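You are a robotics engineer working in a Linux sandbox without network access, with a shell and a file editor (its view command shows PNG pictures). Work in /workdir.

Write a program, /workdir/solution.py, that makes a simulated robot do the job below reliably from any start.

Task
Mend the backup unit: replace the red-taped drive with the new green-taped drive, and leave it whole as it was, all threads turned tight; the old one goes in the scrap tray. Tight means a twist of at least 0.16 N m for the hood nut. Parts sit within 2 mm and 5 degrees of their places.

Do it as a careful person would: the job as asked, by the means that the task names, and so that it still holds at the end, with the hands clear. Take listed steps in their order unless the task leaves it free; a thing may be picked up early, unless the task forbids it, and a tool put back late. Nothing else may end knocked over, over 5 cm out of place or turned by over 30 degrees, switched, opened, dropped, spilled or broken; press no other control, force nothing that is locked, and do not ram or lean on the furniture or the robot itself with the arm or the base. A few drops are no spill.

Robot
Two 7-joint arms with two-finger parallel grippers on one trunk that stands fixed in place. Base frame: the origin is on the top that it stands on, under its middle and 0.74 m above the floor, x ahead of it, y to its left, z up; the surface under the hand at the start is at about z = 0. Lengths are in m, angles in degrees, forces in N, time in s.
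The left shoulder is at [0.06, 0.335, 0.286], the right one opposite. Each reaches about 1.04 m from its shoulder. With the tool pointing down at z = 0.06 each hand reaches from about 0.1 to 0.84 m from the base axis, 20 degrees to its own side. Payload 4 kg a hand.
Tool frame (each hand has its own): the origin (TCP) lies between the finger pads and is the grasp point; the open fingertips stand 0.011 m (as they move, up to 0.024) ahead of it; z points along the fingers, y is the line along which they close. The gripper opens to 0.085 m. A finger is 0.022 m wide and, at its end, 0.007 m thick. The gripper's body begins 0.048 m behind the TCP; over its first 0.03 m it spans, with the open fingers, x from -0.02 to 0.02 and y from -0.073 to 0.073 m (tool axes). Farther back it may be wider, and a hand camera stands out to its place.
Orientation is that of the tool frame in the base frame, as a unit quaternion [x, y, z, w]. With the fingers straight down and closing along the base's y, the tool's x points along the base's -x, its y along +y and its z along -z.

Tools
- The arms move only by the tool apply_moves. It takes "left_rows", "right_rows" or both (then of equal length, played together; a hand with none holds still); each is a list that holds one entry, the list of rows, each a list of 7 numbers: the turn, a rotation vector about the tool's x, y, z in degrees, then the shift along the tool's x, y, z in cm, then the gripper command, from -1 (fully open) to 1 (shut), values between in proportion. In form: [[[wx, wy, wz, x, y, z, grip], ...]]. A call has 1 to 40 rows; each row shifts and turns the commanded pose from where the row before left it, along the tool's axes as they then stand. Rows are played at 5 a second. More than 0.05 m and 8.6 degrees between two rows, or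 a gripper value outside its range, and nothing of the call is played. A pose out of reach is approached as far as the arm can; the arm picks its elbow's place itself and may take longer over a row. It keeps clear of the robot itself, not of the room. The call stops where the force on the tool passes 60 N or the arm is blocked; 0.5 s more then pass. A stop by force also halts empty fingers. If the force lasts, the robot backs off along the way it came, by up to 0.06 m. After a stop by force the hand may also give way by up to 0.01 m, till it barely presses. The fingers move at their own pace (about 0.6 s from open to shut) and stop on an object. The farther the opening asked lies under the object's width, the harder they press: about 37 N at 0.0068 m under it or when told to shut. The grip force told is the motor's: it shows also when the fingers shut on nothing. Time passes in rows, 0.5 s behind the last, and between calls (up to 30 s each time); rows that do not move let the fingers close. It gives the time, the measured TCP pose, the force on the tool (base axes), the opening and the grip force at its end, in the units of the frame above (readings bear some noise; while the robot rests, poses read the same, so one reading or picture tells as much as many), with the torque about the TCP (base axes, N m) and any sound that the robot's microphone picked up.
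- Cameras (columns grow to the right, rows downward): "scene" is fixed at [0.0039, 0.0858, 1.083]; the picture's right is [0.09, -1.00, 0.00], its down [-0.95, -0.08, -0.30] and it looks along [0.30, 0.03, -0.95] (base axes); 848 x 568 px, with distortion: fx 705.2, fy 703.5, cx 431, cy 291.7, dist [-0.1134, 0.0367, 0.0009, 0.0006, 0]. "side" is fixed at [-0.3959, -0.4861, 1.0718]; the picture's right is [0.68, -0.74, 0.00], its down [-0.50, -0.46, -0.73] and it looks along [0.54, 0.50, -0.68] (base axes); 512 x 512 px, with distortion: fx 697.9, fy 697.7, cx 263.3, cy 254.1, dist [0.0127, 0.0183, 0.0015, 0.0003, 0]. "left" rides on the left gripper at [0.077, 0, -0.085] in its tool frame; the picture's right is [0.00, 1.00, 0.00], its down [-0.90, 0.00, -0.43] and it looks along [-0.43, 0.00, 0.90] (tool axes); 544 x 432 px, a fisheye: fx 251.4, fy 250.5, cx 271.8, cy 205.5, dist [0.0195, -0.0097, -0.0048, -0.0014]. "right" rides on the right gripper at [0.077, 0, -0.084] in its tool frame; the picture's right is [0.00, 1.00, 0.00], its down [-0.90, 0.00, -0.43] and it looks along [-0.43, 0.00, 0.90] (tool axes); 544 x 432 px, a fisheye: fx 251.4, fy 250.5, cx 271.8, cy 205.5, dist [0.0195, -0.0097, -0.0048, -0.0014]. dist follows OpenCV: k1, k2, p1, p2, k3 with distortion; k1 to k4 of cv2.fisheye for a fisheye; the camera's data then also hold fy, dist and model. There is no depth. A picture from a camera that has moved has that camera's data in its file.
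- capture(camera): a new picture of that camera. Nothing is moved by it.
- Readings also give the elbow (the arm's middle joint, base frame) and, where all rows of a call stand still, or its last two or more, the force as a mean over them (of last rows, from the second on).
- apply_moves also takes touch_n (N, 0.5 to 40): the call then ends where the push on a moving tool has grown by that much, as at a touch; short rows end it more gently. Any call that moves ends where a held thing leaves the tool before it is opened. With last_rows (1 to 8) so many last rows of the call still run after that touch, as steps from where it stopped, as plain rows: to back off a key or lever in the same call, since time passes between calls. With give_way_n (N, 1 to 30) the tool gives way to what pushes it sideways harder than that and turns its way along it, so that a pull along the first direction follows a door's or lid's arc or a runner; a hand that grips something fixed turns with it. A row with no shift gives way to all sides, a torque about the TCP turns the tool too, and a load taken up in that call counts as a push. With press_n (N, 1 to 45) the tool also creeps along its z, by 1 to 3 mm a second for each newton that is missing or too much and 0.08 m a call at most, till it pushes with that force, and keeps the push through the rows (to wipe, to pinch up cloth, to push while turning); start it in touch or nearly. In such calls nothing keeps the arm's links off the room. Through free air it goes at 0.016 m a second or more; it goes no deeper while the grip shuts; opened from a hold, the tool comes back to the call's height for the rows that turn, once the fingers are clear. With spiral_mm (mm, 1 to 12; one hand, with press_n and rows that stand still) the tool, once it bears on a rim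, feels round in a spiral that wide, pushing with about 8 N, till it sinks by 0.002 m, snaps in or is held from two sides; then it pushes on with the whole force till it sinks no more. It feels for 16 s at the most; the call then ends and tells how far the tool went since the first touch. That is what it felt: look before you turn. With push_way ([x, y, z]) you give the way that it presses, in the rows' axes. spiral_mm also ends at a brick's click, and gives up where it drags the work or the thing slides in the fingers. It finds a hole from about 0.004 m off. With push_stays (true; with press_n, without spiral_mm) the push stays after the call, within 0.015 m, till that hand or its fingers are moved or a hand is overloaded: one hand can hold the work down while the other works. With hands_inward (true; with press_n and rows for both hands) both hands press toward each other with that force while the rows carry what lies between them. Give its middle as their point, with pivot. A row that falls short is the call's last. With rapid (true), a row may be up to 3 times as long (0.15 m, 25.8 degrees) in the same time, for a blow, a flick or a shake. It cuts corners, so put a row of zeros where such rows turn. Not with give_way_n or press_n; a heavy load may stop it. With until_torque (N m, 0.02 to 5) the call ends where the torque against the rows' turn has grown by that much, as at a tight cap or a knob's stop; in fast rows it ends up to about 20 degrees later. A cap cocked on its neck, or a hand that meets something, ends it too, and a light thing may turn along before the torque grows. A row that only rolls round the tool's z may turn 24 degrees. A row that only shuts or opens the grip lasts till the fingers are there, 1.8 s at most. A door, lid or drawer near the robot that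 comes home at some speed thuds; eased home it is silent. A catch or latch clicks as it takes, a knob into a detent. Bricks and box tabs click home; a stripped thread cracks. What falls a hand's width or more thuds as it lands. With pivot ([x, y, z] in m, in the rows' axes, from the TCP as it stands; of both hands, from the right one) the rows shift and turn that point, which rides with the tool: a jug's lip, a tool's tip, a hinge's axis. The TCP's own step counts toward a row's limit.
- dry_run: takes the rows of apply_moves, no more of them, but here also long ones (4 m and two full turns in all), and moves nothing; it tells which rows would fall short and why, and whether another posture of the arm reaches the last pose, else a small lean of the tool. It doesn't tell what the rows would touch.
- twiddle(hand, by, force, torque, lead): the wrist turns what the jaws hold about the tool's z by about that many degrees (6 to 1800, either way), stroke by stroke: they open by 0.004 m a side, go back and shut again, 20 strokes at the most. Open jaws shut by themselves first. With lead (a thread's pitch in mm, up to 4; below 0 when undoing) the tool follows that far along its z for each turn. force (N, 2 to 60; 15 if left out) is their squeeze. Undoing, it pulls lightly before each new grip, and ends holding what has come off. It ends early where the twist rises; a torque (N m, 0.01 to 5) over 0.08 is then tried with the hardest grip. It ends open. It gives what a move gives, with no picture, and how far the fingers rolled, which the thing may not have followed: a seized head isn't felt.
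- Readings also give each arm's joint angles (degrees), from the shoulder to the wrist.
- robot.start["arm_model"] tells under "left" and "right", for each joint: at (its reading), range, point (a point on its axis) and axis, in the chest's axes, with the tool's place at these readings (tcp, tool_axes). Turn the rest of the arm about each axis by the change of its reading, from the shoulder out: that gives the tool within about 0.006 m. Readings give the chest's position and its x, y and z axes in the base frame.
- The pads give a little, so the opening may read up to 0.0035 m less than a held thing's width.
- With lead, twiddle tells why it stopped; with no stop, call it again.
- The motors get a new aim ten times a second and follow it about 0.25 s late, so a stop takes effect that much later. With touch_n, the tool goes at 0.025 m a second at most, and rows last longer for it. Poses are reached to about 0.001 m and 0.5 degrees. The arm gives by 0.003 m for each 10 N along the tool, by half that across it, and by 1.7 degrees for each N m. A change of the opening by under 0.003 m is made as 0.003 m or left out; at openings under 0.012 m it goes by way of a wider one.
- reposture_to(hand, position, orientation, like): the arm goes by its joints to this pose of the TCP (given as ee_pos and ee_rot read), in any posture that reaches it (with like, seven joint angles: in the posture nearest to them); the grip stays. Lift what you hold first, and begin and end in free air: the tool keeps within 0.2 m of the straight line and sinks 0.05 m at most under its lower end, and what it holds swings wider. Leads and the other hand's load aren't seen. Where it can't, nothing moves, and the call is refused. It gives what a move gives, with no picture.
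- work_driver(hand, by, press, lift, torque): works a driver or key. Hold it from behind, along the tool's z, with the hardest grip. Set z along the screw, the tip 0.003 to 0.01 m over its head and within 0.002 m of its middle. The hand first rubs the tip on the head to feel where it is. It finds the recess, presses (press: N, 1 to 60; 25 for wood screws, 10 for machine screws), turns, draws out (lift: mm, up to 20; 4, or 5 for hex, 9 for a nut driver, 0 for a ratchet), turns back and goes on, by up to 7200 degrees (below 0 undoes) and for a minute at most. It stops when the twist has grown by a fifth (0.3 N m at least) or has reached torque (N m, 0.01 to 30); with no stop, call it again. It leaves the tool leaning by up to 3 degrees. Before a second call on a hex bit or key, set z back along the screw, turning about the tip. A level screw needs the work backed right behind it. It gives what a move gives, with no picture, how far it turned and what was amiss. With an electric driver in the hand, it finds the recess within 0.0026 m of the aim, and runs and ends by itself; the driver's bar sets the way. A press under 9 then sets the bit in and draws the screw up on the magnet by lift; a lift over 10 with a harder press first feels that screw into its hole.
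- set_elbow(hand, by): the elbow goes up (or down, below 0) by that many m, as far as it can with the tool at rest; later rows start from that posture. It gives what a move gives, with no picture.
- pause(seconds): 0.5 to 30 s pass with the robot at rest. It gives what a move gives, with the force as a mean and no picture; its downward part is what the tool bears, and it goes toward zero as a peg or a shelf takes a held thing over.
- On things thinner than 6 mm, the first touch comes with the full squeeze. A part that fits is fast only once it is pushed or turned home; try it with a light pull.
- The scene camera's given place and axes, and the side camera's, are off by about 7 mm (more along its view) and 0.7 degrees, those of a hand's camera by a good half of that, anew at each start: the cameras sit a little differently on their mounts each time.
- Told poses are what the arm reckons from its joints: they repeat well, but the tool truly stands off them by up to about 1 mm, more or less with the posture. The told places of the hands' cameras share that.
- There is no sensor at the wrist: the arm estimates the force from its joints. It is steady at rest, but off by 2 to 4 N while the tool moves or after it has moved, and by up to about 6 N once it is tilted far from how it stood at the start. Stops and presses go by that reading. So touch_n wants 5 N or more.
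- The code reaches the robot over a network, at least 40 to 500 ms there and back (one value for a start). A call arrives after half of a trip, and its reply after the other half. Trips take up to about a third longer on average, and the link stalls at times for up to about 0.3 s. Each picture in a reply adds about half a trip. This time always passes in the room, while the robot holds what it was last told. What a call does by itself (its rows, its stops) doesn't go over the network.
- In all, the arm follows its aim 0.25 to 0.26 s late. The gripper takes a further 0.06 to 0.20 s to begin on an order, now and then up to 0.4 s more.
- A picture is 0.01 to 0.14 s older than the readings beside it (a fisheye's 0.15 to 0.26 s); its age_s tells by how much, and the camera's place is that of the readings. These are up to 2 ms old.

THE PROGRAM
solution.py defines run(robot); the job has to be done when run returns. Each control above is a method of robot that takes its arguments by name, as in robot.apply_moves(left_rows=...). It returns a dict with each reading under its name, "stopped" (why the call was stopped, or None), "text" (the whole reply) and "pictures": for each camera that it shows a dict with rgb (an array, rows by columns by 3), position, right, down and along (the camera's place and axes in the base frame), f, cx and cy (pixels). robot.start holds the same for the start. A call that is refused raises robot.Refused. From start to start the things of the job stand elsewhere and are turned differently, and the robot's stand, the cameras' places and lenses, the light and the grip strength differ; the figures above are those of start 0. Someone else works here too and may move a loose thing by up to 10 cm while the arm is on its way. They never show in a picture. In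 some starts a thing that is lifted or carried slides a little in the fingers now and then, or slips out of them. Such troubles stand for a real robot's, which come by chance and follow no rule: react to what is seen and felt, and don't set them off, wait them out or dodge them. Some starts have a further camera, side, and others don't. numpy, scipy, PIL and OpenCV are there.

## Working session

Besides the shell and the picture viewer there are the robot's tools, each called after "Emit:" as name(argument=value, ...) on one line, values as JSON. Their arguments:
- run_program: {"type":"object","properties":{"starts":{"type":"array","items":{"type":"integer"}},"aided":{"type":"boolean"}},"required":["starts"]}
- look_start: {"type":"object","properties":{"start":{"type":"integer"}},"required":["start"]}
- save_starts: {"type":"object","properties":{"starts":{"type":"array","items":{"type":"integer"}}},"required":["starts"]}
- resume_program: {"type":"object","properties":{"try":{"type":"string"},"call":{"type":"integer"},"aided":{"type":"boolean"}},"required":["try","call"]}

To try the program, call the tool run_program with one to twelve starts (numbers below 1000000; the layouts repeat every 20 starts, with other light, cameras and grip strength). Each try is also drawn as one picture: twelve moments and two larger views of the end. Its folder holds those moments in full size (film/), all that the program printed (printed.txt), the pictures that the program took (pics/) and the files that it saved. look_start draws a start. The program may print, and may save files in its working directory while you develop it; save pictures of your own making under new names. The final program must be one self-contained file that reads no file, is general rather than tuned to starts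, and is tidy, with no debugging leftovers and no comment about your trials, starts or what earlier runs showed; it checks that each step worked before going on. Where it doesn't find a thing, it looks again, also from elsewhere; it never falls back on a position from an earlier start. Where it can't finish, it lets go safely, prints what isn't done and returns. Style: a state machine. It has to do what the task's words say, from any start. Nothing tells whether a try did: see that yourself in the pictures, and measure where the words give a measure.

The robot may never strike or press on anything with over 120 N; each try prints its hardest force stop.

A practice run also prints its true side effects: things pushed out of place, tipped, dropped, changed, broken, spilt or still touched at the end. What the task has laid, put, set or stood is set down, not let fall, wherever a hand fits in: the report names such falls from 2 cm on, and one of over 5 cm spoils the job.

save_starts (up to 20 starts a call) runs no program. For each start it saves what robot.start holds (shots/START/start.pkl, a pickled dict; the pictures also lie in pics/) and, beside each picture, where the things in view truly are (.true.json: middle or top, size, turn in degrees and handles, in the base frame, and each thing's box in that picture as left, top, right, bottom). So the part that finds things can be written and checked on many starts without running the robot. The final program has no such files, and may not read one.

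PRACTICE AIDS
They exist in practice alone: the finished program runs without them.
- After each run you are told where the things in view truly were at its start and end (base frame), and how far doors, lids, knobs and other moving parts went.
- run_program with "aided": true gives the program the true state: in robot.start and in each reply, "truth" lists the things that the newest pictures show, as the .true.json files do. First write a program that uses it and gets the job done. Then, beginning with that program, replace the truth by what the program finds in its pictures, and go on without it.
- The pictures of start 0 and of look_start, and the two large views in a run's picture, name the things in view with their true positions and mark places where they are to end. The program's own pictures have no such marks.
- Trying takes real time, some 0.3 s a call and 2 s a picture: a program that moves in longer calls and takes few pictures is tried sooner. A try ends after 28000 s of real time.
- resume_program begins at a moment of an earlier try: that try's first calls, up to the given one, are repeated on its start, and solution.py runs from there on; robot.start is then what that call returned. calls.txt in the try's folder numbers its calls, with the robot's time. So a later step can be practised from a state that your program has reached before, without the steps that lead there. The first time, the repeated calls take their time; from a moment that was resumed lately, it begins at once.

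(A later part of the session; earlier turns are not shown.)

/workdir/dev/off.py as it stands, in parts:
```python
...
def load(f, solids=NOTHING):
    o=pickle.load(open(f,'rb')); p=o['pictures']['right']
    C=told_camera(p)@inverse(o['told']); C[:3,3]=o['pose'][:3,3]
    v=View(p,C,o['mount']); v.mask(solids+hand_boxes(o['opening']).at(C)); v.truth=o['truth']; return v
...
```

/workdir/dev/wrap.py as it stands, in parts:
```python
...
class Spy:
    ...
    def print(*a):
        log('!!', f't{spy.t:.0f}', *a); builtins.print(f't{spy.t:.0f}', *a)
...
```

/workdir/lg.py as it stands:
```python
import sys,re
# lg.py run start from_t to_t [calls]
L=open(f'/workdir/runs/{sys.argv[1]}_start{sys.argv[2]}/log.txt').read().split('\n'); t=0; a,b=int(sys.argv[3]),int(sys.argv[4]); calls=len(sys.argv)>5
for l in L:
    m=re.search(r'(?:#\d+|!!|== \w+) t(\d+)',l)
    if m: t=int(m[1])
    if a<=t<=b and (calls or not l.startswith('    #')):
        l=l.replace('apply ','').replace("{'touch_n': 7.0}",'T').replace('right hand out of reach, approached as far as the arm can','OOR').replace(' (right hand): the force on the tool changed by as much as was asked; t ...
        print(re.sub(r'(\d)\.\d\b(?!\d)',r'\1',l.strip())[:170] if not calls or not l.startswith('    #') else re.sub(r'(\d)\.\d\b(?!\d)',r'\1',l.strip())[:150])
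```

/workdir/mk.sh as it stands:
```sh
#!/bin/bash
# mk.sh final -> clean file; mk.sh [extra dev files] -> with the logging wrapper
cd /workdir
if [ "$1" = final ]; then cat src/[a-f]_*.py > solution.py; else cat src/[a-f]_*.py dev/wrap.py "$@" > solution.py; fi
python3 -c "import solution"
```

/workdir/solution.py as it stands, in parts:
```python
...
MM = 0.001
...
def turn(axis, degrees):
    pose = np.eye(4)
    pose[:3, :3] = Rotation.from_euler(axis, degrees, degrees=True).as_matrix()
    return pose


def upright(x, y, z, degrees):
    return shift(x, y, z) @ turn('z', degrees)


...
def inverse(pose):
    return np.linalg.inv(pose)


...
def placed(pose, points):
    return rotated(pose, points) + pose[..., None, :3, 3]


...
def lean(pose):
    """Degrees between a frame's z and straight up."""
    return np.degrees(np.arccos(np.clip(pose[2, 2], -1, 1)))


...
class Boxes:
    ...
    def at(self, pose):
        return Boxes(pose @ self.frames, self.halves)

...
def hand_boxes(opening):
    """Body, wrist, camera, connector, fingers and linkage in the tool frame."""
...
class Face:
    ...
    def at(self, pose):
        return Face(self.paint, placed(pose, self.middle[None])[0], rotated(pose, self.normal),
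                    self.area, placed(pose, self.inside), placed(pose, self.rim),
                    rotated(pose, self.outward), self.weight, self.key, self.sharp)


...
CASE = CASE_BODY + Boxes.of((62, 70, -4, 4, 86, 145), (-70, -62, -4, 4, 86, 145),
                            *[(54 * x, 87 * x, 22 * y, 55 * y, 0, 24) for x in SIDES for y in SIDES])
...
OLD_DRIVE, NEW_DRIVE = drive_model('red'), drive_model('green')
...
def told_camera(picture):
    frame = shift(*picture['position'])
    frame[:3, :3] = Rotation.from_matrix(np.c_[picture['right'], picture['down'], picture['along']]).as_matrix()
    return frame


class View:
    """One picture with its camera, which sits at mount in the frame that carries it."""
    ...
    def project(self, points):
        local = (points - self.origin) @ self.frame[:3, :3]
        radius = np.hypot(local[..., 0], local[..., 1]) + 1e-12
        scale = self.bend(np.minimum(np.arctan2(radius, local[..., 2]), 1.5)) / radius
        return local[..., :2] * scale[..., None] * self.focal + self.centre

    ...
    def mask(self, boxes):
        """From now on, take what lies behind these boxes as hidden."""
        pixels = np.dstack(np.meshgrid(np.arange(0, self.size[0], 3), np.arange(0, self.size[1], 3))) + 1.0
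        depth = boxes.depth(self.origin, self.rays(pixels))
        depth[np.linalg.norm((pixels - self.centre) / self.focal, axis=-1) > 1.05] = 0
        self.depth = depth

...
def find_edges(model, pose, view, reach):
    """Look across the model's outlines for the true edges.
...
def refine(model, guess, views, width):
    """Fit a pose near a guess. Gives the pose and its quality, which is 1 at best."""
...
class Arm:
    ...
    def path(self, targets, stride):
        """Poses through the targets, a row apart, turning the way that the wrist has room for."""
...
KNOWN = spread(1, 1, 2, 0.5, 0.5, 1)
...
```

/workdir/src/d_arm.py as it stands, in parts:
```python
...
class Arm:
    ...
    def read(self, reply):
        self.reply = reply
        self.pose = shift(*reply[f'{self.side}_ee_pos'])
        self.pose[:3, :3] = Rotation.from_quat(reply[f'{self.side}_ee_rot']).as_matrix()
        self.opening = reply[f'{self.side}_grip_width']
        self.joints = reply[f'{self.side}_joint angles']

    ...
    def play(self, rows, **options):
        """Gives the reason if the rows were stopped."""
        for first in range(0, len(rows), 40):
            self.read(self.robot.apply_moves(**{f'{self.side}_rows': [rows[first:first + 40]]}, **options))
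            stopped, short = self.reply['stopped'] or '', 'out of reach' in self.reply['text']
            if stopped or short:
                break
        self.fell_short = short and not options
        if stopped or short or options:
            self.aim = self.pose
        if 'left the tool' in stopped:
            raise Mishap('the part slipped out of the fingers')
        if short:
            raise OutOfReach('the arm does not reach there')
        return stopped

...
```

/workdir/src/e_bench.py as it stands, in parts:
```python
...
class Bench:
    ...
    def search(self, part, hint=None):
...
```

Emit:
run_program(starts=[152,153,154,155,156,157,158,159,160,161,166,167])

```text
start 152: the program ran to its end; ended at 1537 s after 469 calls; force stops 0; side effects: none; picture: runs/035_start152/film.png
truly, at the start (base frame, m): black hood middle [0.24, 0.15, 0.123], turned -90.0 degrees; green-taped drive middle [0.275, 0.0, 0.058], turned -90.0 degrees; hood nut middle [0.24, 0.216, 0.141], turned -90.0 degrees; hood nut middle [0.24, 0.084, 0.141], turned -90.0 degrees; scrap top [0.275, -0.135, 0.012], turned -90.0 degrees; rumpled work t-shirt middle [0.542, -0.057, 0.044], its own corners (two of the hem, then the upper outer ends) [[0.448, -0.065, 0.003], [0.552, -0.039, 0.002], [0.461, -0.186, 0.012], [0.473, 0.002, 0.001]], the middle of its top edge [0.652, -0.089, 0.005], 12% lying open; backup unit case middle [0.24, 0.15, 0.077], turned -90.0 degrees; teal work board middle [0.295, 0.15, 0.019], turned -90.0 degrees; scrap tray middle [0.275, -0.135, 0.026], turned -90.0 degrees; drive leaflet middle [0.572, 0.268, 0.133], turned -88.0 degrees
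truly, at the end (base frame, m): black hood middle [0.241, 0.15, 0.123], turned -90.0 degrees; green-taped drive middle [0.24, 0.134, 0.07], turned -90.0 degrees; hood nut middle [0.24, 0.215, 0.141], turned -128.0 degrees; hood nut middle [0.24, 0.083, 0.141], turned 128.0 degrees; red-taped drive middle [0.275, -0.125, 0.017], turned -82.0 degrees; scrap top [0.275, -0.135, 0.012], turned -90.0 degrees; scrap tray middle [0.275, -0.135, 0.026], turned -90.0 degrees; rumpled work t-shirt middle [0.542, -0.057, 0.044], its own corners (two of the hem, then the upper outer ends) [[0.448, -0.065, 0.003], [0.552, -0.039, 0.002], [0.461, -0.186, 0.012], [0.473, 0.002, 0.001]], the middle of its top edge [0.652, -0.089, 0.005], 12% lying open; backup unit case middle [0.24, 0.149, 0.077], turned -90.0 degrees; teal work board middle [0.295, 0.15, 0.019], turned -90.0 degrees; folded work t-shirt middle [0.344, -0.439, 0.029], turned -89.0 degrees; folded work t-shirt middle [0.361, -0.434, 0.009], turned -91.0 degrees
scrap old drive: the red-taped drive is not seen in its bay
The backup unit is mended.

start 153: the program ran to its end; ended at 1545 s after 464 calls; force stops 0; side effects: none; picture: runs/035_start153/film.png
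truly, at the start (base frame, m): black hood middle [0.29, 0.2, 0.123], turned -90.0 degrees; green-taped drive middle [0.325, 0.05, 0.058], turned -90.0 degrees; hood nut middle [0.29, 0.266, 0.141], turned -90.0 degrees; hood nut middle [0.29, 0.134, 0.141], turned -90.0 degrees; scrap top [0.325, -0.085, 0.012], turned -90.0 degrees; drive leaflet middle [0.63, 0.403, 0.133], turned -91.0 degrees; scrap tray middle [0.325, -0.085, 0.026], turned -90.0 degrees; backup unit case middle [0.29, 0.2, 0.077], turned -90.0 degrees; teal work board middle [0.345, 0.2, 0.019], turned -90.0 degrees; rumpled work t-shirt middle [0.592, -0.007, 0.044], its own corners (two of the hem, then the upper outer ends) [[0.498, -0.015, 0.003], [0.602, 0.011, 0.002], [0.511, -0.136, 0.012], [0.523, 0.052, 0.001]], the middle of its top edge [0.702, -0.039, 0.005], 12% lying open
truly, at the end (base frame, m): black hood middle [0.29, 0.199, 0.123], turned -90.0 degrees; green-taped drive middle [0.29, 0.185, 0.07], turned -90.0 degrees; hood nut middle [0.29, 0.266, 0.141], turned -140.0 degrees; hood nut middle [0.29, 0.134, 0.141], turned 112.0 degrees; red-taped drive middle [0.324, -0.095, 0.017], turned 68.0 degrees; scrap top [0.325, -0.085, 0.012], turned -90.0 degrees; scrap tray middle [0.325, -0.085, 0.026], turned -90.0 degrees; rumpled work t-shirt middle [0.592, -0.007, 0.044], its own corners (two of the hem, then the upper outer ends) [[0.498, -0.015, 0.003], [0.602, 0.011, 0.002], [0.511, -0.136, 0.012], [0.523, 0.052, 0.001]], the middle of its top edge [0.702, -0.039, 0.005], 12% lying open; backup unit case middle [0.29, 0.2, 0.077], turned -90.0 degrees; folded work t-shirt middle [0.394, -0.389, 0.029], turned -89.0 degrees; folded work t-shirt middle [0.411, -0.384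, 0.009], turned -91.0 degrees; teal work board middle [0.345, 0.2, 0.019], turned -90.0 degrees
The backup unit is mended.

start 154: the program ran to its end; ended at 1450 s after 440 calls; force stops 0; side effects: none; picture: runs/035_start154/film.png
truly, at the start (base frame, m): black hood middle [0.24, 0.05, 0.123], turned -90.0 degrees; green-taped drive middle [0.275, -0.1, 0.058], turned -90.0 degrees; hood nut middle [0.24, 0.116, 0.141], turned -90.0 degrees; hood nut middle [0.24, -0.016, 0.141], turned -90.0 degrees; scrap top [0.275, -0.235, 0.012], turned -90.0 degrees; rumpled work t-shirt middle [0.542, -0.157, 0.044], its own corners (two of the hem, then the upper outer ends) [[0.448, -0.165, 0.003], [0.552, -0.139, 0.002], [0.461, -0.286, 0.012], [0.473, -0.098, 0.001]], the middle of its top edge [0.652, -0.189, 0.005], 12% lying open; scrap tray middle [0.275, -0.235, 0.026], turned -90.0 degrees; backup unit case middle [0.24, 0.05, 0.077], turned -90.0 degrees; drive leaflet middle [0.582, 0.214, 0.133], turned -89.0 degrees; teal work board middle [0.295, 0.05, 0.019], turned -90.0 degrees
truly, at the end (base frame, m): black hood middle [0.24, 0.05, 0.123], turned -90.0 degrees; green-taped drive middle [0.24, 0.035, 0.07], turned -90.0 degrees; hood nut middle [0.24, 0.116, 0.141], turned -123.0 degrees; hood nut middle [0.24, -0.016, 0.141], turned -126.0 degrees; red-taped drive middle [0.274, -0.228, 0.017], turned -80.0 degrees; scrap top [0.275, -0.235, 0.012], turned -90.0 degrees; scrap tray middle [0.275, -0.235, 0.026], turned -90.0 degrees; rumpled work t-shirt middle [0.542, -0.157, 0.044], its own corners (two of the hem, then the upper outer ends) [[0.448, -0.165, 0.003], [0.552, -0.139, 0.002], [0.461, -0.286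, 0.012], [0.473, -0.098, 0.001]], the middle of its top edge [0.652, -0.189, 0.005], 12% lying open; backup unit case middle [0.24, 0.05, 0.077], turned -90.0 degrees; teal work board middle [0.295, 0.05, 0.019], turned -90.0 degrees; folded work t-shirt middle [0.344, -0.539, 0.029], turned -89.0 degrees; folded work t-shirt middle [0.361, -0.534, 0.009], turned -91.0 degrees
The backup unit is mended.

start 155: the program ran to its end; ended at 1555 s after 438 calls; force stops 0; side effects: none; picture: runs/035_start155/film.png
truly, at the start (base frame, m): black hood middle [0.24, 0.1, 0.123], turned -90.0 degrees; green-taped drive middle [0.275, -0.05, 0.058], turned -90.0 degrees; hood nut middle [0.24, 0.166, 0.141], turned -90.0 degrees; hood nut middle [0.24, 0.034, 0.141], turned -90.0 degrees; scrap top [0.275, -0.185, 0.012], turned -90.0 degrees; drive leaflet middle [0.565, 0.213, 0.133], turned -86.0 degrees; rumpled work t-shirt middle [0.542, -0.107, 0.044], its own corners (two of the hem, then the upper outer ends) [[0.448, -0.115, 0.003], [0.552, -0.089, 0.002], [0.461, -0.236, 0.012], [0.473, -0.048, 0.001]], the middle of its top edge [0.652, -0.139, 0.005], 12% lying open; backup unit case middle [0.24, 0.1, 0.077], turned -90.0 degrees; teal work board middle [0.295, 0.1, 0.019], turned -90.0 degrees; scrap tray middle [0.275, -0.185, 0.026], turned -90.0 degrees
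truly, at the end (base frame, m): black hood middle [0.239, 0.1, 0.123], turned -90.0 degrees; green-taped drive middle [0.24, 0.085, 0.07], turned -90.0 degrees; hood nut middle [0.24, 0.166, 0.141], turned -119.0 degrees; hood nut middle [0.239, 0.034, 0.141], turned -124.0 degrees; red-taped drive middle [0.274, -0.175, 0.017], turned -80.0 degrees; scrap top [0.275, -0.185, 0.012], turned -90.0 degrees; scrap tray middle [0.275, -0.185, 0.026], turned -90.0 degrees; rumpled work t-shirt middle [0.542, -0.107, 0.044], its own corners (two of the hem, then the upper outer ends) [[0.448, -0.115, 0.003], [0.552, -0.089, 0.002], [0.461, -0.236, 0.012], [0.473, -0.048, 0.001]], the middle of its top edge [0.652, -0.139, 0.005], 12% lying open; backup unit case middle [0.24, 0.1, 0.077], turned -90.0 degrees; teal work board middle [0.295, 0.1, 0.019], turned -90.0 degrees; folded work t-shirt middle [0.344, -0.489, 0.029], turned -89.0 degrees; folded work t-shirt middle [0.361, -0.484, 0.009], turned -91.0 degrees
The backup unit is mended.

start 156: the program ran to its end; ended at 1644 s after 468 calls; force stops 0; side effects: none; picture: runs/035_start156/film.png
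truly, at the start (base frame, m): black hood middle [0.29, 0.15, 0.123], turned -90.0 degrees; green-taped drive middle [0.325, 0.0, 0.058], turned -90.0 degrees; hood nut middle [0.29, 0.216, 0.141], turned -90.0 degrees; hood nut middle [0.29, 0.084, 0.141], turned -90.0 degrees; scrap top [0.325, -0.135, 0.012], turned -90.0 degrees; rumpled work t-shirt middle [0.592, -0.057, 0.044], its own corners (two of the hem, then the upper outer ends) [[0.498, -0.065, 0.003], [0.602, -0.039, 0.002], [0.511, -0.186, 0.012], [0.523, 0.002, 0.001]], the middle of its top edge [0.702, -0.089, 0.005], 12% lying open; drive leaflet middle [0.62, 0.321, 0.133], turned -89.0 degrees; scrap tray middle [0.325, -0.135, 0.026], turned -90.0 degrees; backup unit case middle [0.29, 0.15, 0.077], turned -90.0 degrees; teal work board middle [0.345, 0.15, 0.019], turned -90.0 degrees
truly, at the end (base frame, m): black hood middle [0.291, 0.15, 0.123], turned -90.0 degrees; green-taped drive middle [0.29, 0.135, 0.07], turned -90.0 degrees; hood nut middle [0.29, 0.216, 0.141], turned -122.0 degrees; hood nut middle [0.29, 0.084, 0.141], turned 117.0 degrees; red-taped drive middle [0.325, -0.146, 0.017], turned 69.0 degrees; scrap top [0.325, -0.135, 0.012], turned -90.0 degrees; scrap tray middle [0.325, -0.135, 0.026], turned -90.0 degrees; rumpled work t-shirt middle [0.592, -0.057, 0.044], its own corners (two of the hem, then the upper outer ends) [[0.498, -0.065, 0.003], [0.602, -0.039, 0.002], [0.511, -0.186, 0.012], [0.523, 0.002, 0.001]], the middle of its top edge [0.702, -0.089, 0.005], 12% lying open; backup unit case middle [0.29, 0.15, 0.077], turned -90.0 degrees; folded work t-shirt middle [0.394, -0.439, 0.029], turned -89.0 degrees; folded work t-shirt middle [0.411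, -0.434, 0.009], turned -91.0 degrees; teal work board middle [0.345, 0.15, 0.019], turned -90.0 degrees
fit bar: the retaining bar has been moved
The backup unit is mended.

start 157: the program ran to its end; ended at 1800 s after 614 calls; force stops 0; side effects: none; picture: runs/035_start157/film.png
truly, at the start (base frame, m): black hood middle [0.29, 0.1, 0.123], turned -90.0 degrees; green-taped drive middle [0.325, -0.05, 0.058], turned -90.0 degrees; hood nut middle [0.29, 0.166, 0.141], turned -90.0 degrees; hood nut middle [0.29, 0.034, 0.141], turned -90.0 degrees; scrap top [0.325, -0.185, 0.012], turned -90.0 degrees; backup unit case middle [0.29, 0.1, 0.077], turned -90.0 degrees; drive leaflet middle [0.615, 0.338, 0.133], turned -87.0 degrees; teal work board middle [0.345, 0.1, 0.019], turned -90.0 degrees; scrap tray middle [0.325, -0.185, 0.026], turned -90.0 degrees; rumpled work t-shirt middle [0.592, -0.107, 0.044], its own corners (two of the hem, then the upper outer ends) [[0.498, -0.115, 0.003], [0.602, -0.089, 0.002], [0.511, -0.236, 0.012], [0.523, -0.048, 0.001]], the middle of its top edge [0.702, -0.139, 0.005], 12% lying open
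truly, at the end (base frame, m): black hood middle [0.289, 0.101, 0.123], turned -90.0 degrees; green-taped drive middle [0.29, 0.085, 0.07], turned -90.0 degrees; hood nut middle [0.29, 0.166, 0.141], turned -123.0 degrees; hood nut middle [0.29, 0.034, 0.141], turned -128.0 degrees; red-taped drive middle [0.324, -0.195, 0.017], turned 68.0 degrees; scrap top [0.325, -0.185, 0.012], turned -90.0 degrees; scrap tray middle [0.325, -0.185, 0.026], turned -90.0 degrees; rumpled work t-shirt middle [0.592, -0.107, 0.044], its own corners (two of the hem, then the upper outer ends) [[0.498, -0.115, 0.003], [0.602, -0.089, 0.002], [0.511, -0.236, 0.012], [0.523, -0.048, 0.001]], the middle of its top edge [0.702, -0.139, 0.005], 12% lying open; backup unit case middle [0.29, 0.1, 0.077], turned -90.0 degrees; folded work t-shirt middle [0.394, -0.489, 0.029], turned -89.0 degrees; folded work t-shirt middle [0.411, -0.484, 0.009], turned -91.0 degrees; teal work board middle [0.345, 0.1, 0.019], turned -90.0 degrees
fit new drive: the green-taped drive is not on its seat
fit new drive: the green-taped drive is not on its seat
fit new drive: the green-taped drive is not on its seat
fit new drive: the green-taped drive is not on its seat
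fit new drive: the green-taped drive is not on its seat
The backup unit is mended.

start 158: the program ran to its end; ended at 1445 s after 458 calls; force stops 0; side effects: none; picture: runs/035_start158/film.png
truly, at the start (base frame, m): black hood middle [0.29, 0.15, 0.123], turned -90.0 degrees; green-taped drive middle [0.325, 0.0, 0.058], turned -90.0 degrees; hood nut middle [0.29, 0.216, 0.141], turned -90.0 degrees; hood nut middle [0.29, 0.084, 0.141], turned -90.0 degrees; scrap top [0.288, -0.092, 0.012], turned 9.0 degrees; drive leaflet middle [0.617, 0.304, 0.133], turned -87.0 degrees; backup unit case middle [0.29, 0.15, 0.077], turned -90.0 degrees; scrap tray middle [0.288, -0.092, 0.026], turned 9.0 degrees; teal work board middle [0.345, 0.15, 0.019], turned -90.0 degrees; rumpled work t-shirt middle [0.592, -0.057, 0.044], its own corners (two of the hem, then the upper outer ends) [[0.498, -0.065, 0.003], [0.602, -0.039, 0.002], [0.511, -0.186, 0.012], [0.523, 0.002, 0.001]], the middle of its top edge [0.702, -0.089, 0.005], 12% lying open
truly, at the end (base frame, m): black hood middle [0.29, 0.15, 0.123], turned -90.0 degrees; green-taped drive middle [0.29, 0.135, 0.07], turned -90.0 degrees; hood nut middle [0.29, 0.216, 0.141], turned -120.0 degrees; hood nut middle [0.29, 0.084, 0.141], turned 60.0 degrees; red-taped drive middle [0.277, -0.093, 0.017], turned -17.0 degrees; scrap top [0.288, -0.092, 0.012], turned 9.0 degrees; scrap tray middle [0.288, -0.092, 0.026], turned 9.0 degrees; backup unit case middle [0.29, 0.15, 0.077], turned -90.0 degrees; teal work board middle [0.345, 0.15, 0.019], turned -90.0 degrees; rumpled work t-shirt middle [0.592, -0.057, 0.044], its own corners (two of the hem, then the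 upper outer ends) [[0.498, -0.065, 0.003], [0.602, -0.039, 0.002], [0.511, -0.186, 0.012], [0.523, 0.002, 0.001]], the middle of its top edge [0.702, -0.089, 0.005], 12% lying open
The backup unit is mended.

start 159: the program ran to its end; ended at 1670 s after 532 calls; force stops 0; side effects: none; picture: runs/035_start159/film.png
truly, at the start (base frame, m): black hood middle [0.29, 0.1, 0.123], turned -90.0 degrees; green-taped drive middle [0.325, -0.05, 0.058], turned -90.0 degrees; hood nut middle [0.29, 0.166, 0.141], turned -90.0 degrees; hood nut middle [0.29, 0.034, 0.141], turned -90.0 degrees; scrap top [0.325, -0.185, 0.012], turned -90.0 degrees; drive leaflet middle [0.617, 0.274, 0.133], turned -86.0 degrees; scrap tray middle [0.325, -0.185, 0.026], turned -90.0 degrees; backup unit case middle [0.29, 0.1, 0.077], turned -90.0 degrees; rumpled work t-shirt middle [0.592, -0.107, 0.044], its own corners (two of the hem, then the upper outer ends) [[0.498, -0.115, 0.003], [0.602, -0.089, 0.002], [0.511, -0.236, 0.012], [0.523, -0.048, 0.001]], the middle of its top edge [0.702, -0.139, 0.005], 12% lying open; teal work board middle [0.345, 0.1, 0.019], turned -90.0 degrees
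truly, at the end (base frame, m): black hood middle [0.29, 0.1, 0.123], turned -90.0 degrees; green-taped drive middle [0.29, 0.085, 0.07], turned -90.0 degrees; hood nut middle [0.29, 0.166, 0.141], turned -121.0 degrees; hood nut middle [0.29, 0.034, 0.141], turned -128.0 degrees; red-taped drive middle [0.326, -0.196, 0.017], turned 69.0 degrees; scrap top [0.325, -0.185, 0.012], turned -90.0 degrees; scrap tray middle [0.325, -0.185, 0.026], turned -90.0 degrees; rumpled work t-shirt middle [0.592, -0.107, 0.044], its own corners (two of the hem, then the upper outer ends) [[0.498, -0.115, 0.003], [0.602, -0.089, 0.002], [0.511, -0.236, 0.012], [0.523, -0.048, 0.001]], the middle of its top edge [0.702, -0.139, 0.005], 12% lying open; folded work t-shirt middle [0.394, -0.489, 0.029], turned -89.0 degrees; backup unit case middle [0.29, 0.1, 0.077], turned -90.0 degrees; folded work t-shirt middle [0.411, -0.484, 0.009], turned -91.0 degrees; teal work board middle [0.345, 0.1, 0.019], turned -90.0 degrees
fit hood: the hood has been moved
fit hood: the part slipped out of the fingers
fit hood: the part slipped out of the fingers
The backup unit is mended.

start 160: the program ran to its end; ended at 1581 s after 463 calls; force stops 0; side effects: none; picture: runs/035_start160/film.png
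truly, at the start (base frame, m): black hood middle [0.29, 0.15, 0.123], turned -90.0 degrees; green-taped drive middle [0.325, 0.0, 0.058], turned -90.0 degrees; hood nut middle [0.29, 0.216, 0.141], turned -90.0 degrees; hood nut middle [0.29, 0.084, 0.141], turned -90.0 degrees; scrap top [0.325, -0.135, 0.012], turned -90.0 degrees; scrap tray middle [0.325, -0.135, 0.026], turned -90.0 degrees; backup unit case middle [0.29, 0.15, 0.077], turned -90.0 degrees; teal work board middle [0.345, 0.15, 0.019], turned -90.0 degrees; rumpled work t-shirt middle [0.592, -0.057, 0.044], its own corners (two of the hem, then the upper outer ends) [[0.498, -0.065, 0.003], [0.602, -0.039, 0.002], [0.511, -0.186, 0.012], [0.523, 0.002, 0.001]], the middle of its top edge [0.702, -0.089, 0.005], 12% lying open; drive leaflet middle [0.624, 0.362, 0.133], turned -93.0 degrees
truly, at the end (base frame, m): black hood middle [0.29, 0.15, 0.123], turned -90.0 degrees; green-taped drive middle [0.29, 0.135, 0.07], turned -90.0 degrees; hood nut middle [0.29, 0.216, 0.141], turned -124.0 degrees; hood nut middle [0.29, 0.084, 0.141], turned 124.0 degrees; red-taped drive middle [0.324, -0.145, 0.017], turned 68.0 degrees; scrap top [0.325, -0.135, 0.012], turned -90.0 degrees; scrap tray middle [0.325, -0.135, 0.026], turned -90.0 degrees; rumpled work t-shirt middle [0.592, -0.057, 0.044], its own corners (two of the hem, then the upper outer ends) [[0.498, -0.065, 0.003], [0.602, -0.039, 0.002], [0.511, -0.186, 0.012], [0.523, 0.002, 0.001]], the middle of its top edge [0.702, -0.089, 0.005], 12% lying open; backup unit case middle [0.29, 0.15, 0.077], turned -90.0 degrees; folded work t-shirt middle [0.394, -0.439, 0.029], turned -89.0 degrees; folded work t-shirt middle [0.411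, -0.434, 0.009], turned -91.0 degrees; teal work board middle [0.345, 0.15, 0.019], turned -90.0 degrees
The backup unit is mended.

start 161: the program ran to its end; ended at 1546 s after 438 calls; force stops 0; side effects: none; picture: runs/035_start161/film.png
truly, at the start (base frame, m): black hood middle [0.29, 0.2, 0.123], turned -90.0 degrees; green-taped drive middle [0.325, 0.05, 0.058], turned -90.0 degrees; hood nut middle [0.29, 0.266, 0.141], turned -90.0 degrees; hood nut middle [0.29, 0.134, 0.141], turned -90.0 degrees; scrap top [0.325, -0.085, 0.012], turned -90.0 degrees; scrap tray middle [0.325, -0.085, 0.026], turned -90.0 degrees; drive leaflet middle [0.6, 0.445, 0.133], turned -89.0 degrees; backup unit case middle [0.29, 0.2, 0.077], turned -90.0 degrees; rumpled work t-shirt middle [0.592, -0.007, 0.044], its own corners (two of the hem, then the upper outer ends) [[0.498, -0.015, 0.003], [0.602, 0.011, 0.002], [0.511, -0.136, 0.012], [0.523, 0.052, 0.001]], the middle of its top edge [0.702, -0.039, 0.005], 12% lying open; teal work board middle [0.345, 0.2, 0.019], turned -90.0 degrees
truly, at the end (base frame, m): black hood middle [0.29, 0.2, 0.123], turned -90.0 degrees; green-taped drive middle [0.29, 0.185, 0.07], turned -90.0 degrees; hood nut middle [0.29, 0.266, 0.141], turned -144.0 degrees; hood nut middle [0.29, 0.134, 0.141], turned 114.0 degrees; red-taped drive middle [0.325, -0.094, 0.017], turned 68.0 degrees; scrap top [0.325, -0.085, 0.012], turned -90.0 degrees; scrap tray middle [0.325, -0.085, 0.026], turned -90.0 degrees; rumpled work t-shirt middle [0.592, -0.007, 0.044], its own corners (two of the hem, then the upper outer ends) [[0.498, -0.015, 0.003], [0.602, 0.011, 0.002], [0.511, -0.136,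 0.012], [0.523, 0.052, 0.001]], the middle of its top edge [0.702, -0.039, 0.005], 12% lying open; backup unit case middle [0.29, 0.2, 0.077], turned -90.0 degrees; folded work t-shirt middle [0.394, -0.389, 0.029], turned -89.0 degrees; folded work t-shirt middle [0.411, -0.384, 0.009], turned -91.0 degrees; teal work board middle [0.345, 0.2, 0.019], turned -90.0 degrees
The backup unit is mended.

start 166: the program ran to its end; ended at 1462 s after 451 calls; force stops 0; side effects: none; picture: runs/035_start166/film.png
truly, at the start (base frame, m): black hood middle [0.24, 0.15, 0.123], turned -90.0 degrees; green-taped drive middle [0.275, 0.0, 0.058], turned -90.0 degrees; hood nut middle [0.24, 0.216, 0.141], turned -90.0 degrees; hood nut middle [0.24, 0.084, 0.141], turned -90.0 degrees; scrap top [0.275, -0.135, 0.012], turned -90.0 degrees; rumpled work t-shirt middle [0.542, -0.057, 0.044], its own corners (two of the hem, then the upper outer ends) [[0.448, -0.065, 0.003], [0.552, -0.039, 0.002], [0.461, -0.186, 0.012], [0.473, 0.002, 0.001]], the middle of its top edge [0.652, -0.089, 0.005], 12% lying open; scrap tray middle [0.275, -0.135, 0.026], turned -90.0 degrees; backup unit case middle [0.24, 0.15, 0.077], turned -90.0 degrees; teal work board middle [0.295, 0.15, 0.019], turned -90.0 degrees; drive leaflet middle [0.565, 0.335, 0.133], turned -94.0 degrees
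truly, at the end (base frame, m): black hood middle [0.24, 0.15, 0.123], turned -90.0 degrees; green-taped drive middle [0.24, 0.135, 0.07], turned -90.0 degrees; hood nut middle [0.24, 0.216, 0.141], turned -121.0 degrees; hood nut middle [0.24, 0.084, 0.141], turned 113.0 degrees; red-taped drive middle [0.276, -0.124, 0.017], turned -82.0 degrees; scrap top [0.275, -0.135, 0.012], turned -90.0 degrees; scrap tray middle [0.275, -0.135, 0.026], turned -90.0 degrees; rumpled work t-shirt middle [0.542, -0.057, 0.044], its own corners (two of the hem, then the upper outer ends) [[0.448, -0.065, 0.003], [0.552, -0.039, 0.002], [0.461, -0.186, 0.012], [0.473, 0.002, 0.001]], the middle of its top edge [0.652, -0.089, 0.005], 12% lying open; backup unit case middle [0.24, 0.15, 0.077], turned -90.0 degrees; teal work board middle [0.295, 0.15, 0.019], turned -90.0 degrees; folded work t-shirt middle [0.344, -0.439, 0.029], turned -89.0 degrees; folded work t-shirt middle [0.361, -0.434, 0.009], turned -91.0 degrees
The backup unit is mended.

start 167: the program ran to its end; ended at 1750 s after 561 calls; force stops 0; side effects: none; picture: runs/035_start167/film.png
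truly, at the start (base frame, m): black hood middle [0.29, 0.0, 0.123], turned -90.0 degrees; green-taped drive middle [0.325, -0.15, 0.058], turned -90.0 degrees; hood nut middle [0.29, 0.066, 0.141], turned -90.0 degrees; hood nut middle [0.29, -0.066, 0.141], turned -90.0 degrees; scrap top [0.325, -0.285, 0.012], turned -90.0 degrees; scrap tray middle [0.325, -0.285, 0.026], turned -90.0 degrees; rumpled work t-shirt middle [0.592, -0.207, 0.044], its own corners (two of the hem, then the upper outer ends) [[0.498, -0.215, 0.003], [0.602, -0.189, 0.002], [0.511, -0.336, 0.012], [0.523, -0.148, 0.001]], the middle of its top edge [0.702, -0.239, 0.005], 12% lying open; backup unit case middle [0.29, 0.0, 0.077], turned -90.0 degrees; teal work board middle [0.345, 0.0, 0.019], turned -90.0 degrees; drive leaflet middle [0.627, 0.183, 0.133], turned -90.0 degrees
truly, at the end (base frame, m): black hood middle [0.289, 0.0, 0.123], turned -90.0 degrees; green-taped drive middle [0.29, -0.015, 0.07], turned -90.0 degrees; hood nut middle [0.29, 0.066, 0.141], turned -125.0 degrees; hood nut middle [0.29, -0.066, 0.141], turned -130.0 degrees; red-taped drive middle [0.324, -0.29, 0.017], turned 67.0 degrees; scrap top [0.325, -0.285, 0.012], turned -90.0 degrees; scrap tray middle [0.325, -0.285, 0.026], turned -90.0 degrees; rumpled work t-shirt middle [0.592, -0.207, 0.044], its own corners (two of the hem, then the upper outer ends) [[0.498, -0.215, 0.003], [0.602, -0.189, 0.002], [0.511, -0.336, 0.012], [0.523, -0.148, 0.001]], the middle of its top edge [0.702, -0.239, 0.005], 12% lying open; backup unit case middle [0.29, 0.0, 0.077], turned -90.0 degrees; folded work t-shirt middle [0.394, -0.589, 0.029], turned -89.0 degrees; teal work board middle [0.345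, 0.0, 0.019], turned -90.0 degrees; folded work t-shirt middle [0.411, -0.584, 0.009], turned -91.0 degrees
remove hood: the part slipped out of the fingers
fit new drive: the part slipped out of the fingers
fit hood: the part slipped out of the fingers
The backup unit is mended.
```

```bash
cd /workdir && cp solution.py final_035.py && ./mk.sh
```

```text
(no output)
```

Emit:
run_program(starts=[157,152], aided=true)

```text
start 157: the program ran to its end; ended at 1623 s after 468 calls; force stops 0; side effects: none; picture: runs/036_start157/film.png
truly, at the start (base frame, m): black hood middle [0.29, 0.1, 0.123], turned -90.0 degrees; green-taped drive middle [0.325, -0.05, 0.058], turned -90.0 degrees; hood nut middle [0.29, 0.166, 0.141], turned -90.0 degrees; hood nut middle [0.29, 0.034, 0.141], turned -90.0 degrees; scrap top [0.325, -0.185, 0.012], turned -90.0 degrees; backup unit case middle [0.29, 0.1, 0.077], turned -90.0 degrees; drive leaflet middle [0.615, 0.338, 0.133], turned -87.0 degrees; teal work board middle [0.345, 0.1, 0.019], turned -90.0 degrees; scrap tray middle [0.325, -0.185, 0.026], turned -90.0 degrees; rumpled work t-shirt middle [0.592, -0.107, 0.044], its own corners (two of the hem, then the upper outer ends) [[0.498, -0.115, 0.003], [0.602, -0.089, 0.002], [0.511, -0.236, 0.012], [0.523, -0.048, 0.001]], the middle of its top edge [0.702, -0.139, 0.005], 12% lying open
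truly, at the end (base frame, m): black hood middle [0.29, 0.1, 0.123], turned -90.0 degrees; green-taped drive middle [0.29, 0.085, 0.07], turned -90.0 degrees; hood nut middle [0.29, 0.166, 0.141], turned -124.0 degrees; hood nut middle [0.29, 0.034, 0.141], turned -52.0 degrees; red-taped drive middle [0.325, -0.195, 0.017], turned 69.0 degrees; scrap top [0.325, -0.185, 0.012], turned -90.0 degrees; scrap tray middle [0.325, -0.185, 0.026], turned -90.0 degrees; rumpled work t-shirt middle [0.592, -0.107, 0.044], its own corners (two of the hem, then the upper outer ends) [[0.498, -0.115, 0.003], [0.602, -0.089, 0.002], [0.511, -0.236, 0.012], [0.523, -0.048, 0.001]], the middle of its top edge [0.702, -0.139, 0.005], 12% lying open; backup unit case middle [0.29, 0.1, 0.077], turned -90.0 degrees; folded work t-shirt middle [0.394, -0.489, 0.029], turned -89.0 degrees; folded work t-shirt middle [0.411, -0.484, 0.009], turned -91.0 degrees; teal work board middle [0.345, 0.1, 0.019], turned -90.0 degrees
t340 remove right nut: the part slipped out of the fingers
t1622 The backup unit is mended.

start 152: the program ran to its end; ended at 1548 s after 457 calls; force stops 0; side effects: none; picture: runs/036_start152/film.png
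truly, at the start (base frame, m): black hood middle [0.24, 0.15, 0.123], turned -90.0 degrees; green-taped drive middle [0.275, 0.0, 0.058], turned -90.0 degrees; hood nut middle [0.24, 0.216, 0.141], turned -90.0 degrees; hood nut middle [0.24, 0.084, 0.141], turned -90.0 degrees; scrap top [0.275, -0.135, 0.012], turned -90.0 degrees; rumpled work t-shirt middle [0.542, -0.057, 0.044], its own corners (two of the hem, then the upper outer ends) [[0.448, -0.065, 0.003], [0.552, -0.039, 0.002], [0.461, -0.186, 0.012], [0.473, 0.002, 0.001]], the middle of its top edge [0.652, -0.089, 0.005], 12% lying open; backup unit case middle [0.24, 0.15, 0.077], turned -90.0 degrees; teal work board middle [0.295, 0.15, 0.019], turned -90.0 degrees; scrap tray middle [0.275, -0.135, 0.026], turned -90.0 degrees; drive leaflet middle [0.572, 0.268, 0.133], turned -88.0 degrees
truly, at the end (base frame, m): black hood middle [0.24, 0.15, 0.123], turned -90.0 degrees; green-taped drive middle [0.24, 0.135, 0.07], turned -90.0 degrees; hood nut middle [0.24, 0.216, 0.141], turned -127.0 degrees; hood nut middle [0.24, 0.084, 0.141], turned 97.0 degrees; red-taped drive middle [0.274, -0.124, 0.017], turned -81.0 degrees; scrap top [0.275, -0.135, 0.012], turned -90.0 degrees; scrap tray middle [0.275, -0.135, 0.026], turned -90.0 degrees; rumpled work t-shirt middle [0.542, -0.057, 0.044], its own corners (two of the hem, then the upper outer ends) [[0.448, -0.065, 0.003], [0.552, -0.039, 0.002], [0.461, -0.186, 0.012], [0.473, 0.002, 0.001]], the middle of its top edge [0.652, -0.089, 0.005], 12% lying open; backup unit case middle [0.24, 0.15, 0.077], turned -90.0 degrees; teal work board middle [0.295, 0.15, 0.019], turned -90.0 degrees; folded work t-shirt middle [0.344, -0.439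, 0.029], turned -89.0 degrees; folded work t-shirt middle [0.361, -0.434, 0.009], turned -91.0 degrees
t1548 The backup unit is mended.
```

```bash
cd /workdir && ls runs/035_start157 && ls runs/035_start157/pics | head -4 && ls runs/035_start157/pics | wc -l && cat runs/035_start157/pics/$(ls runs/035_start157/pics | grep json | sed -n 50p) | cut -c1-700; echo; python3 lg.py 036 157 0 9999 | grep -E "green|red|unit|^==" | grep -v cands | cut -c1-150 | sed -n 1,40p; python3 lg.py 036 152 0 9999 | grep -E "green|red|unit" | grep -v cands | cut -c1-150 | head -20
```

```text
calls.txt
film
film.png
pics
printed.txt
solution.py
000_left.json
000_left.png
000_right.json
000_right.png
342
{"position": [0.2893, 0.1775, 0.2292], "right": [1.0, 0.0086, 0.0016], "down": [0.0071, -0.902, 0.4316], "along": [0.0052, -0.4316, -0.902], "f": 251.4, "cx": 271.8, "cy": 205.5, "fy": 250.5, "dist": [0.0195, -0.0097, -0.0048, -0.0014], "model": "fisheye", "age_s": 0.193}

== GET_READY t0 #0
== FIND_UNIT t5 #2
== CALIBRATE_CAMERA t12 #7
unit (289 99 0 h90 l0)
== SURVEY_BOARD t44 #25
SEARCH p19 green q=0.99
searched p23 green (324 -49 7 h90 l0) err=(-0 0 -0) true yaw -90 tilt 0
== REMOVE_RIGHT_NUT t91 #47
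== RECOVER t340 #71
== REMOVE_RIGHT_NUT t368 #80
== REMOVE_LEFT_NUT t421 #103
== REMOVE_HOOD t700 #141
== REMOVE_BAR t736 #165
== SCRAP_OLD_DRIVE t771 #189
unit (289 99 0 h90 l0) q=0.84
SEARCH p61 red q=0.84
searched p65 red (289 84 19 h90 l0) err=(-0 -0 -0) true yaw -90 tilt 0
take red 0 (289 84 106 h90 l179)
there p66 red q=0.77 True (289 84 19 h90 l0) err=(-0 -0 -0) true yaw -90 tilt 0
find p73 red q=0.83 (324 -144 16 h76 l89) err=(-0 1 0) true yaw 73 tilt 90
== FIT_NEW_DRIVE t859 #233
find p75 green q=0.84 (324 -49 7 h90 l0) err=(-0 0 -0) true yaw -90 tilt 0
take green 0 (324 -50 94 h90 l179)
there p76 green q=0.83 True (324 -49 7 h90 l0) err=(-0 0 -0) true yaw -90 tilt 0
find p81 green q=0.76 (290 86 20 h90 l0) err=(-0 0 -0) true yaw -90 tilt 0
find p83 green q=0.68 (289 86 19 h90 l1) err=(-0 0 -0) true yaw -90 tilt 0
== FIT_BAR t917 #270
unit (289 99 0 h90 l0) q=0.83
== FIT_HOOD t964 #300
== FIT_LEFT_NUT t1004 #328
== FIT_RIGHT_NUT t1298 #391
== CHECK_RESULT t1605 #458
== SCRAP_OLD_DRIVE t1605 #458
find p125 red q=0.85 (324 -144 16 h78 l89) err=(-0 0 0) true yaw 69 tilt 90
!! t1622 The backup unit is mended.
unit (240 149 0 h90 l0)
SEARCH p19 green q=0.62
searched p26 green (275 0 7 h90 l0) err=(0 -0 -0) true yaw -90 tilt 0
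unit (240 149 0 h90 l0) q=0.84
SEARCH p60 red q=0.84
searched p64 red (240 134 20 h90 l0) err=(0 -0 0) true yaw -90 tilt 0
take red 0 (240 134 107 h90 l179)
there p65 red q=0.78 True (240 134 20 h90 l0) err=(0 -0 0) true yaw -90 tilt 0
find p72 red q=0.82 (274 -175 17 h-96 l89) err=(0 -1 0) true yaw -85 tilt 90
find p74 green q=0.79 (275 0 7 h90 l0) err=(0 -0 -0) true yaw -90 tilt 0
take green 0 (275 -0 94 h90 l179)
there p75 green q=0.86 True (275 0 7 h90 l0) err=(0 -0 -0) true yaw -90 tilt 0
find p80 green q=0.78 (240 136 21 h90 l1) err=(0 0 -0) true yaw -90 tilt 0
find p82 green q=0.76 (240 136 19 h90 l1) err=(0 0 -0) true yaw -90 tilt 0
unit (240 149 0 h90 l0) q=0.83
find p124 red q=0.80 (274 -175 17 h-93 l89) err=(0 -1 0) true yaw -81 tilt 90
!! t1548 The backup unit is mended.
```

```bash
cd /workdir && cat > dev/t30.py <<'EOF'
import re,sys,glob,numpy as np
for d in sorted(glob.glob('/workdir/runs/03[46]_start*')+glob.glob('/workdir/runs/025_start*')):
    L=open(d+'/log.txt').read().split('\n')
    num=lambda l:[float(x) for x in re.search(r'\(([-\d.]+) ([-\d.]+) ([-\d.]+) h([-\d.]+) l([-\d.]+)\)',l).groups()]
    red=[num(l) for l in L if 'searched' in l and 'red-taped' in l][0]
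    unit=[num(l) for l in L if l.strip().startswith('unit')]
    g=[num(l) for l in L if l.strip().startswith('find') and 'green-taped' in l]
    g=[x for x in g if np.hypot(x[0]-red[0],x[1]-red[1])<8]
    print(d[-12:],'red-unit %.1f %.1f z%.1f l%.1f'%(red[0]-unit[1][0],red[1]-unit[1][1],red[2],red[4]),' green-red',[(round(x[0]-red[0],1),round(x[1]-red[1],1),x[2],x[4]) for x in g])
EOF
python3 dev/t30.py; grep -n -E "^ *[0-9]+ " runs/035_start157/calls.txt | awk '$2>850 && $2<1130 {printf "%s ", $4}' | sed 's/apply_moves/m/g; s/capture/C/g; s/dry_run/d/g' | cut -c1-900
```

```text
025_start112 red-unit 0.3 -15.1 z19.8 l0.1  green-red [(0.2, 1.4, 21.1, 1.0), (0.1, 2.1, 19.8, 1.1)]
025_start113 red-unit 0.1 -15.1 z19.6 l0.1  green-red [(0.5, 1.2, 21.4, 0.7), (0.3, 1.6, 20.2, 0.9)]
025_start114 red-unit -0.1 -15.3 z19.9 l0.1  green-red [(-0.2, 1.4, 20.6, 0.8), (0.5, 1.7, 19.9, 0.9)]
025_start115 red-unit 0.1 -14.9 z20.0 l0.0  green-red [(-0.1, 0.9, 20.9, 0.7), (0.3, 1.1, 19.4, 0.8)]
025_start116 red-unit -0.1 -14.9 z19.5 l0.1  green-red [(0.1, 1.2, 20.8, 0.8), (0.3, 1.8, 19.4, 1.1)]
025_start117 red-unit 0.0 -14.9 z20.1 l0.1  green-red [(0.1, 1.3, 20.9, 1.0), (0.0, 1.7, 19.5, 1.1)]
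025_start118 red-unit 0.1 -14.9 z19.9 l0.1  green-red [(1.3, 1.5, 20.7, 1.3), (1.1, 1.9, 18.9, 1.5)]
025_start119 red-unit 0.3 -15.0 z19.7 l0.1  green-red [(0.2, 1.0, 20.5, 0.6), (0.0, 1.4, 19.6, 0.7)]
025_start120 red-unit -0.1 -15.0 z19.9 l0.1  green-red [(0.7, -0.2, 21.4, 0.2), (0.5, 0.2, 19.6, 0.2)]
025_start121 red-unit -0.1 -15.0 z19.8 l0.1  green-red [(-0.1, 1.1, 21.2, 0.7), (-0.1, 1.4, 20.0, 0.7)]
025_start126 red-unit 0.1 -15.1 z19.8 l0.1  green-red [(-0.6, 1.9, 20.8, 1.3), (-0.2, 2.5, 20.2, 1.4)]
025_start127 red-unit 0.1 -14.9 z20.0 l0.0  green-red [(0.0, 2.5, 20.4, 1.5), (0.3, 2.5, 20.0, 1.5)]
034_start140 red-unit 0.1 -15.0 z20.0 l0.2  green-red [(-0.6, 1.1, 20.9, 1.0), (-0.4, 1.7, 19.6, 1.1)]
034_start141 red-unit -0.2 -14.8 z19.4 l0.1  green-red [(-0.1, 1.0, 20.9, 0.9), (0.4, 1.3, 19.4, 1.0)]
034_start142 red-unit 0.1 -15.1 z19.7 l0.1  green-red [(0.4, 1.7, 20.9, 1.2), (0.5, 1.9, 19.3, 1.2)]
034_start143 red-unit -0.1 -14.6 z19.7 l0.1  green-red [(-0.2, 0.6, 20.7, 0.6), (0.0, 1.2, 20.3, 0.8)]
034_start144 red-unit 0.3 -15.1 z19.7 l0.1  green-red [(0.6, 0.8, 21.3, 0.6), (0.8, 1.2, 19.4, 0.8)]
034_start145 red-unit 0.1 -15.0 z19.7 l0.1  green-red [(0.2, 1.6, 20.2, 1.0), (0.2, 1.9, 19.5, 1.1)]
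034_start146 red-unit 0.3 -15.0 z19.9 l0.2  green-red [(0.0, 1.5, 20.9, 0.8), (-0.1, 1.8, 20.2, 0.9)]
034_start147 red-unit 0.1 -15.0 z19.6 l0.1  green-red [(0.7, 2.0, 20.5, 1.3), (0.2, 2.4, 19.5, 1.5)]
034_start148 red-unit -0.1 -14.7 z20.1 l0.1  green-red [(0.4, 1.0, 21.0, 1.0), (0.3, 1.8, 19.8, 1.2)]
034_start149 red-unit 0.3 -14.9 z19.8 l0.1  green-red [(0.2, 1.1, 20.8, 0.8), (0.2, 1.4, 19.2, 0.9)]
034_start150 red-unit 0.3 -14.6 z20.0 l0.1  green-red [(0.1, 0.4, 20.4, 0.6), (0.1, 1.0, 19.1, 0.9)]
034_start151 red-unit 0.4 -14.7 z20.1 l0.2  green-red [(-0.1, 1.5, 20.4, 1.2), (0.0, 2.1, 19.9, 1.3)]
036_start152 red-unit 0.1 -14.8 z20.1 l0.1  green-red [(0.3, 2.0, 21.0, 1.5), (0.1, 2.4, 19.7, 1.5)]
036_start157 red-unit 0.3 -14.9 z19.6 l0.1  green-red [(0.3, 1.5, 20.7, 0.8), (0.1, 1.4, 19.4, 1.0)]
m C m C m C m C d d m C m m m m C m m C m m m m m m C m m C m m m C m C m m C m C m C m C d d m C m m m C m m C m m m C m m C m m m C m C m m C m C m C m C d d m C m m m m m m C m m C m m m m C m m C m C m m m m C m m C m m m C m C m m C m C m C m C d d m C m m m m C m m C m m m m C m m C m m m C m C m m C m C m m m m m m C m C m C m C m C m C d d m C m m m m m m 
```

```bash
cd /workdir && cat > dev/t31.py <<'EOF'
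import sys,pickle; sys.path.insert(0,'/workdir')
from solution import *
def view(d,n):
    p=pickle.load(open('/workdir/runs/%s/p%03d.pkl'%(d,n),'rb')); pic=p['pictures']['right']
    c=told_camera(pic)@inverse(p['told']); c[:3,3]=p['pose'][:3,3]
    v=View(pic,c,p['mount']); v.hand=hand_boxes(p['opening']).at(c); return v
if __name__=='__main__':
    d,n=sys.argv[1],int(sys.argv[2]); cx,cy=float(sys.argv[3]),float(sys.argv[4])
    unit=upright(cx,cy,0,90); ims=[]
    pose=upright(cx,cy-.015,.0205,90)
    vs=[view(d,k) for k in (n-1,n)]
    for v in vs: v.mask(CASE.at(unit)+v.hand)
    for h in (0,180):
        p,q=refine(NEW_DRIVE,pose@turn('z',h),vs,KNOWN); print(h,np.round(p[:3,3]*1000,1),lean(p),q)
        if h==0 or q>best[1]: best=(p,q,pose@turn('z',h))
    for v in vs:
        S=5; m=v.project(placed(best[2],np.array([[0,0,.09]])))[0].astype(int); x0,y0=m[0]-85,m[1]-55
        im=cv2.resize(v.picture['rgb'][y0:y0+110,x0:x0+170],None,fx=S,fy=S,interpolation=cv2.INTER_CUBIC)
        pts,pix,ac,w=find_edges(NEW_DRIVE,best[2],v,2.5*MM)
        for a,b in zip(v.project(placed(best[2],pts)),pix):
            f=lambda u:tuple(((u-[x0,y0]+.5)*S).astype(int).tolist())
            cv2.line(im,f(a),f(b),(255,0,0),1); cv2.circle(im,f(a),1,(255,255,0),-1)
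        ims.append(im)
    cv2.imwrite('/workdir/a.png',np.vstack(ims)[...,::-1])
EOF
python3 dev/t31.py 036_start152 80 0.24 0.15
```

```text
0 [240.7 134.6  21. ] 0.37682556220953356 0.7622950819672131
180 [240.5 134.5  21. ] 0.3014081511319456 0.6041666666666666
```

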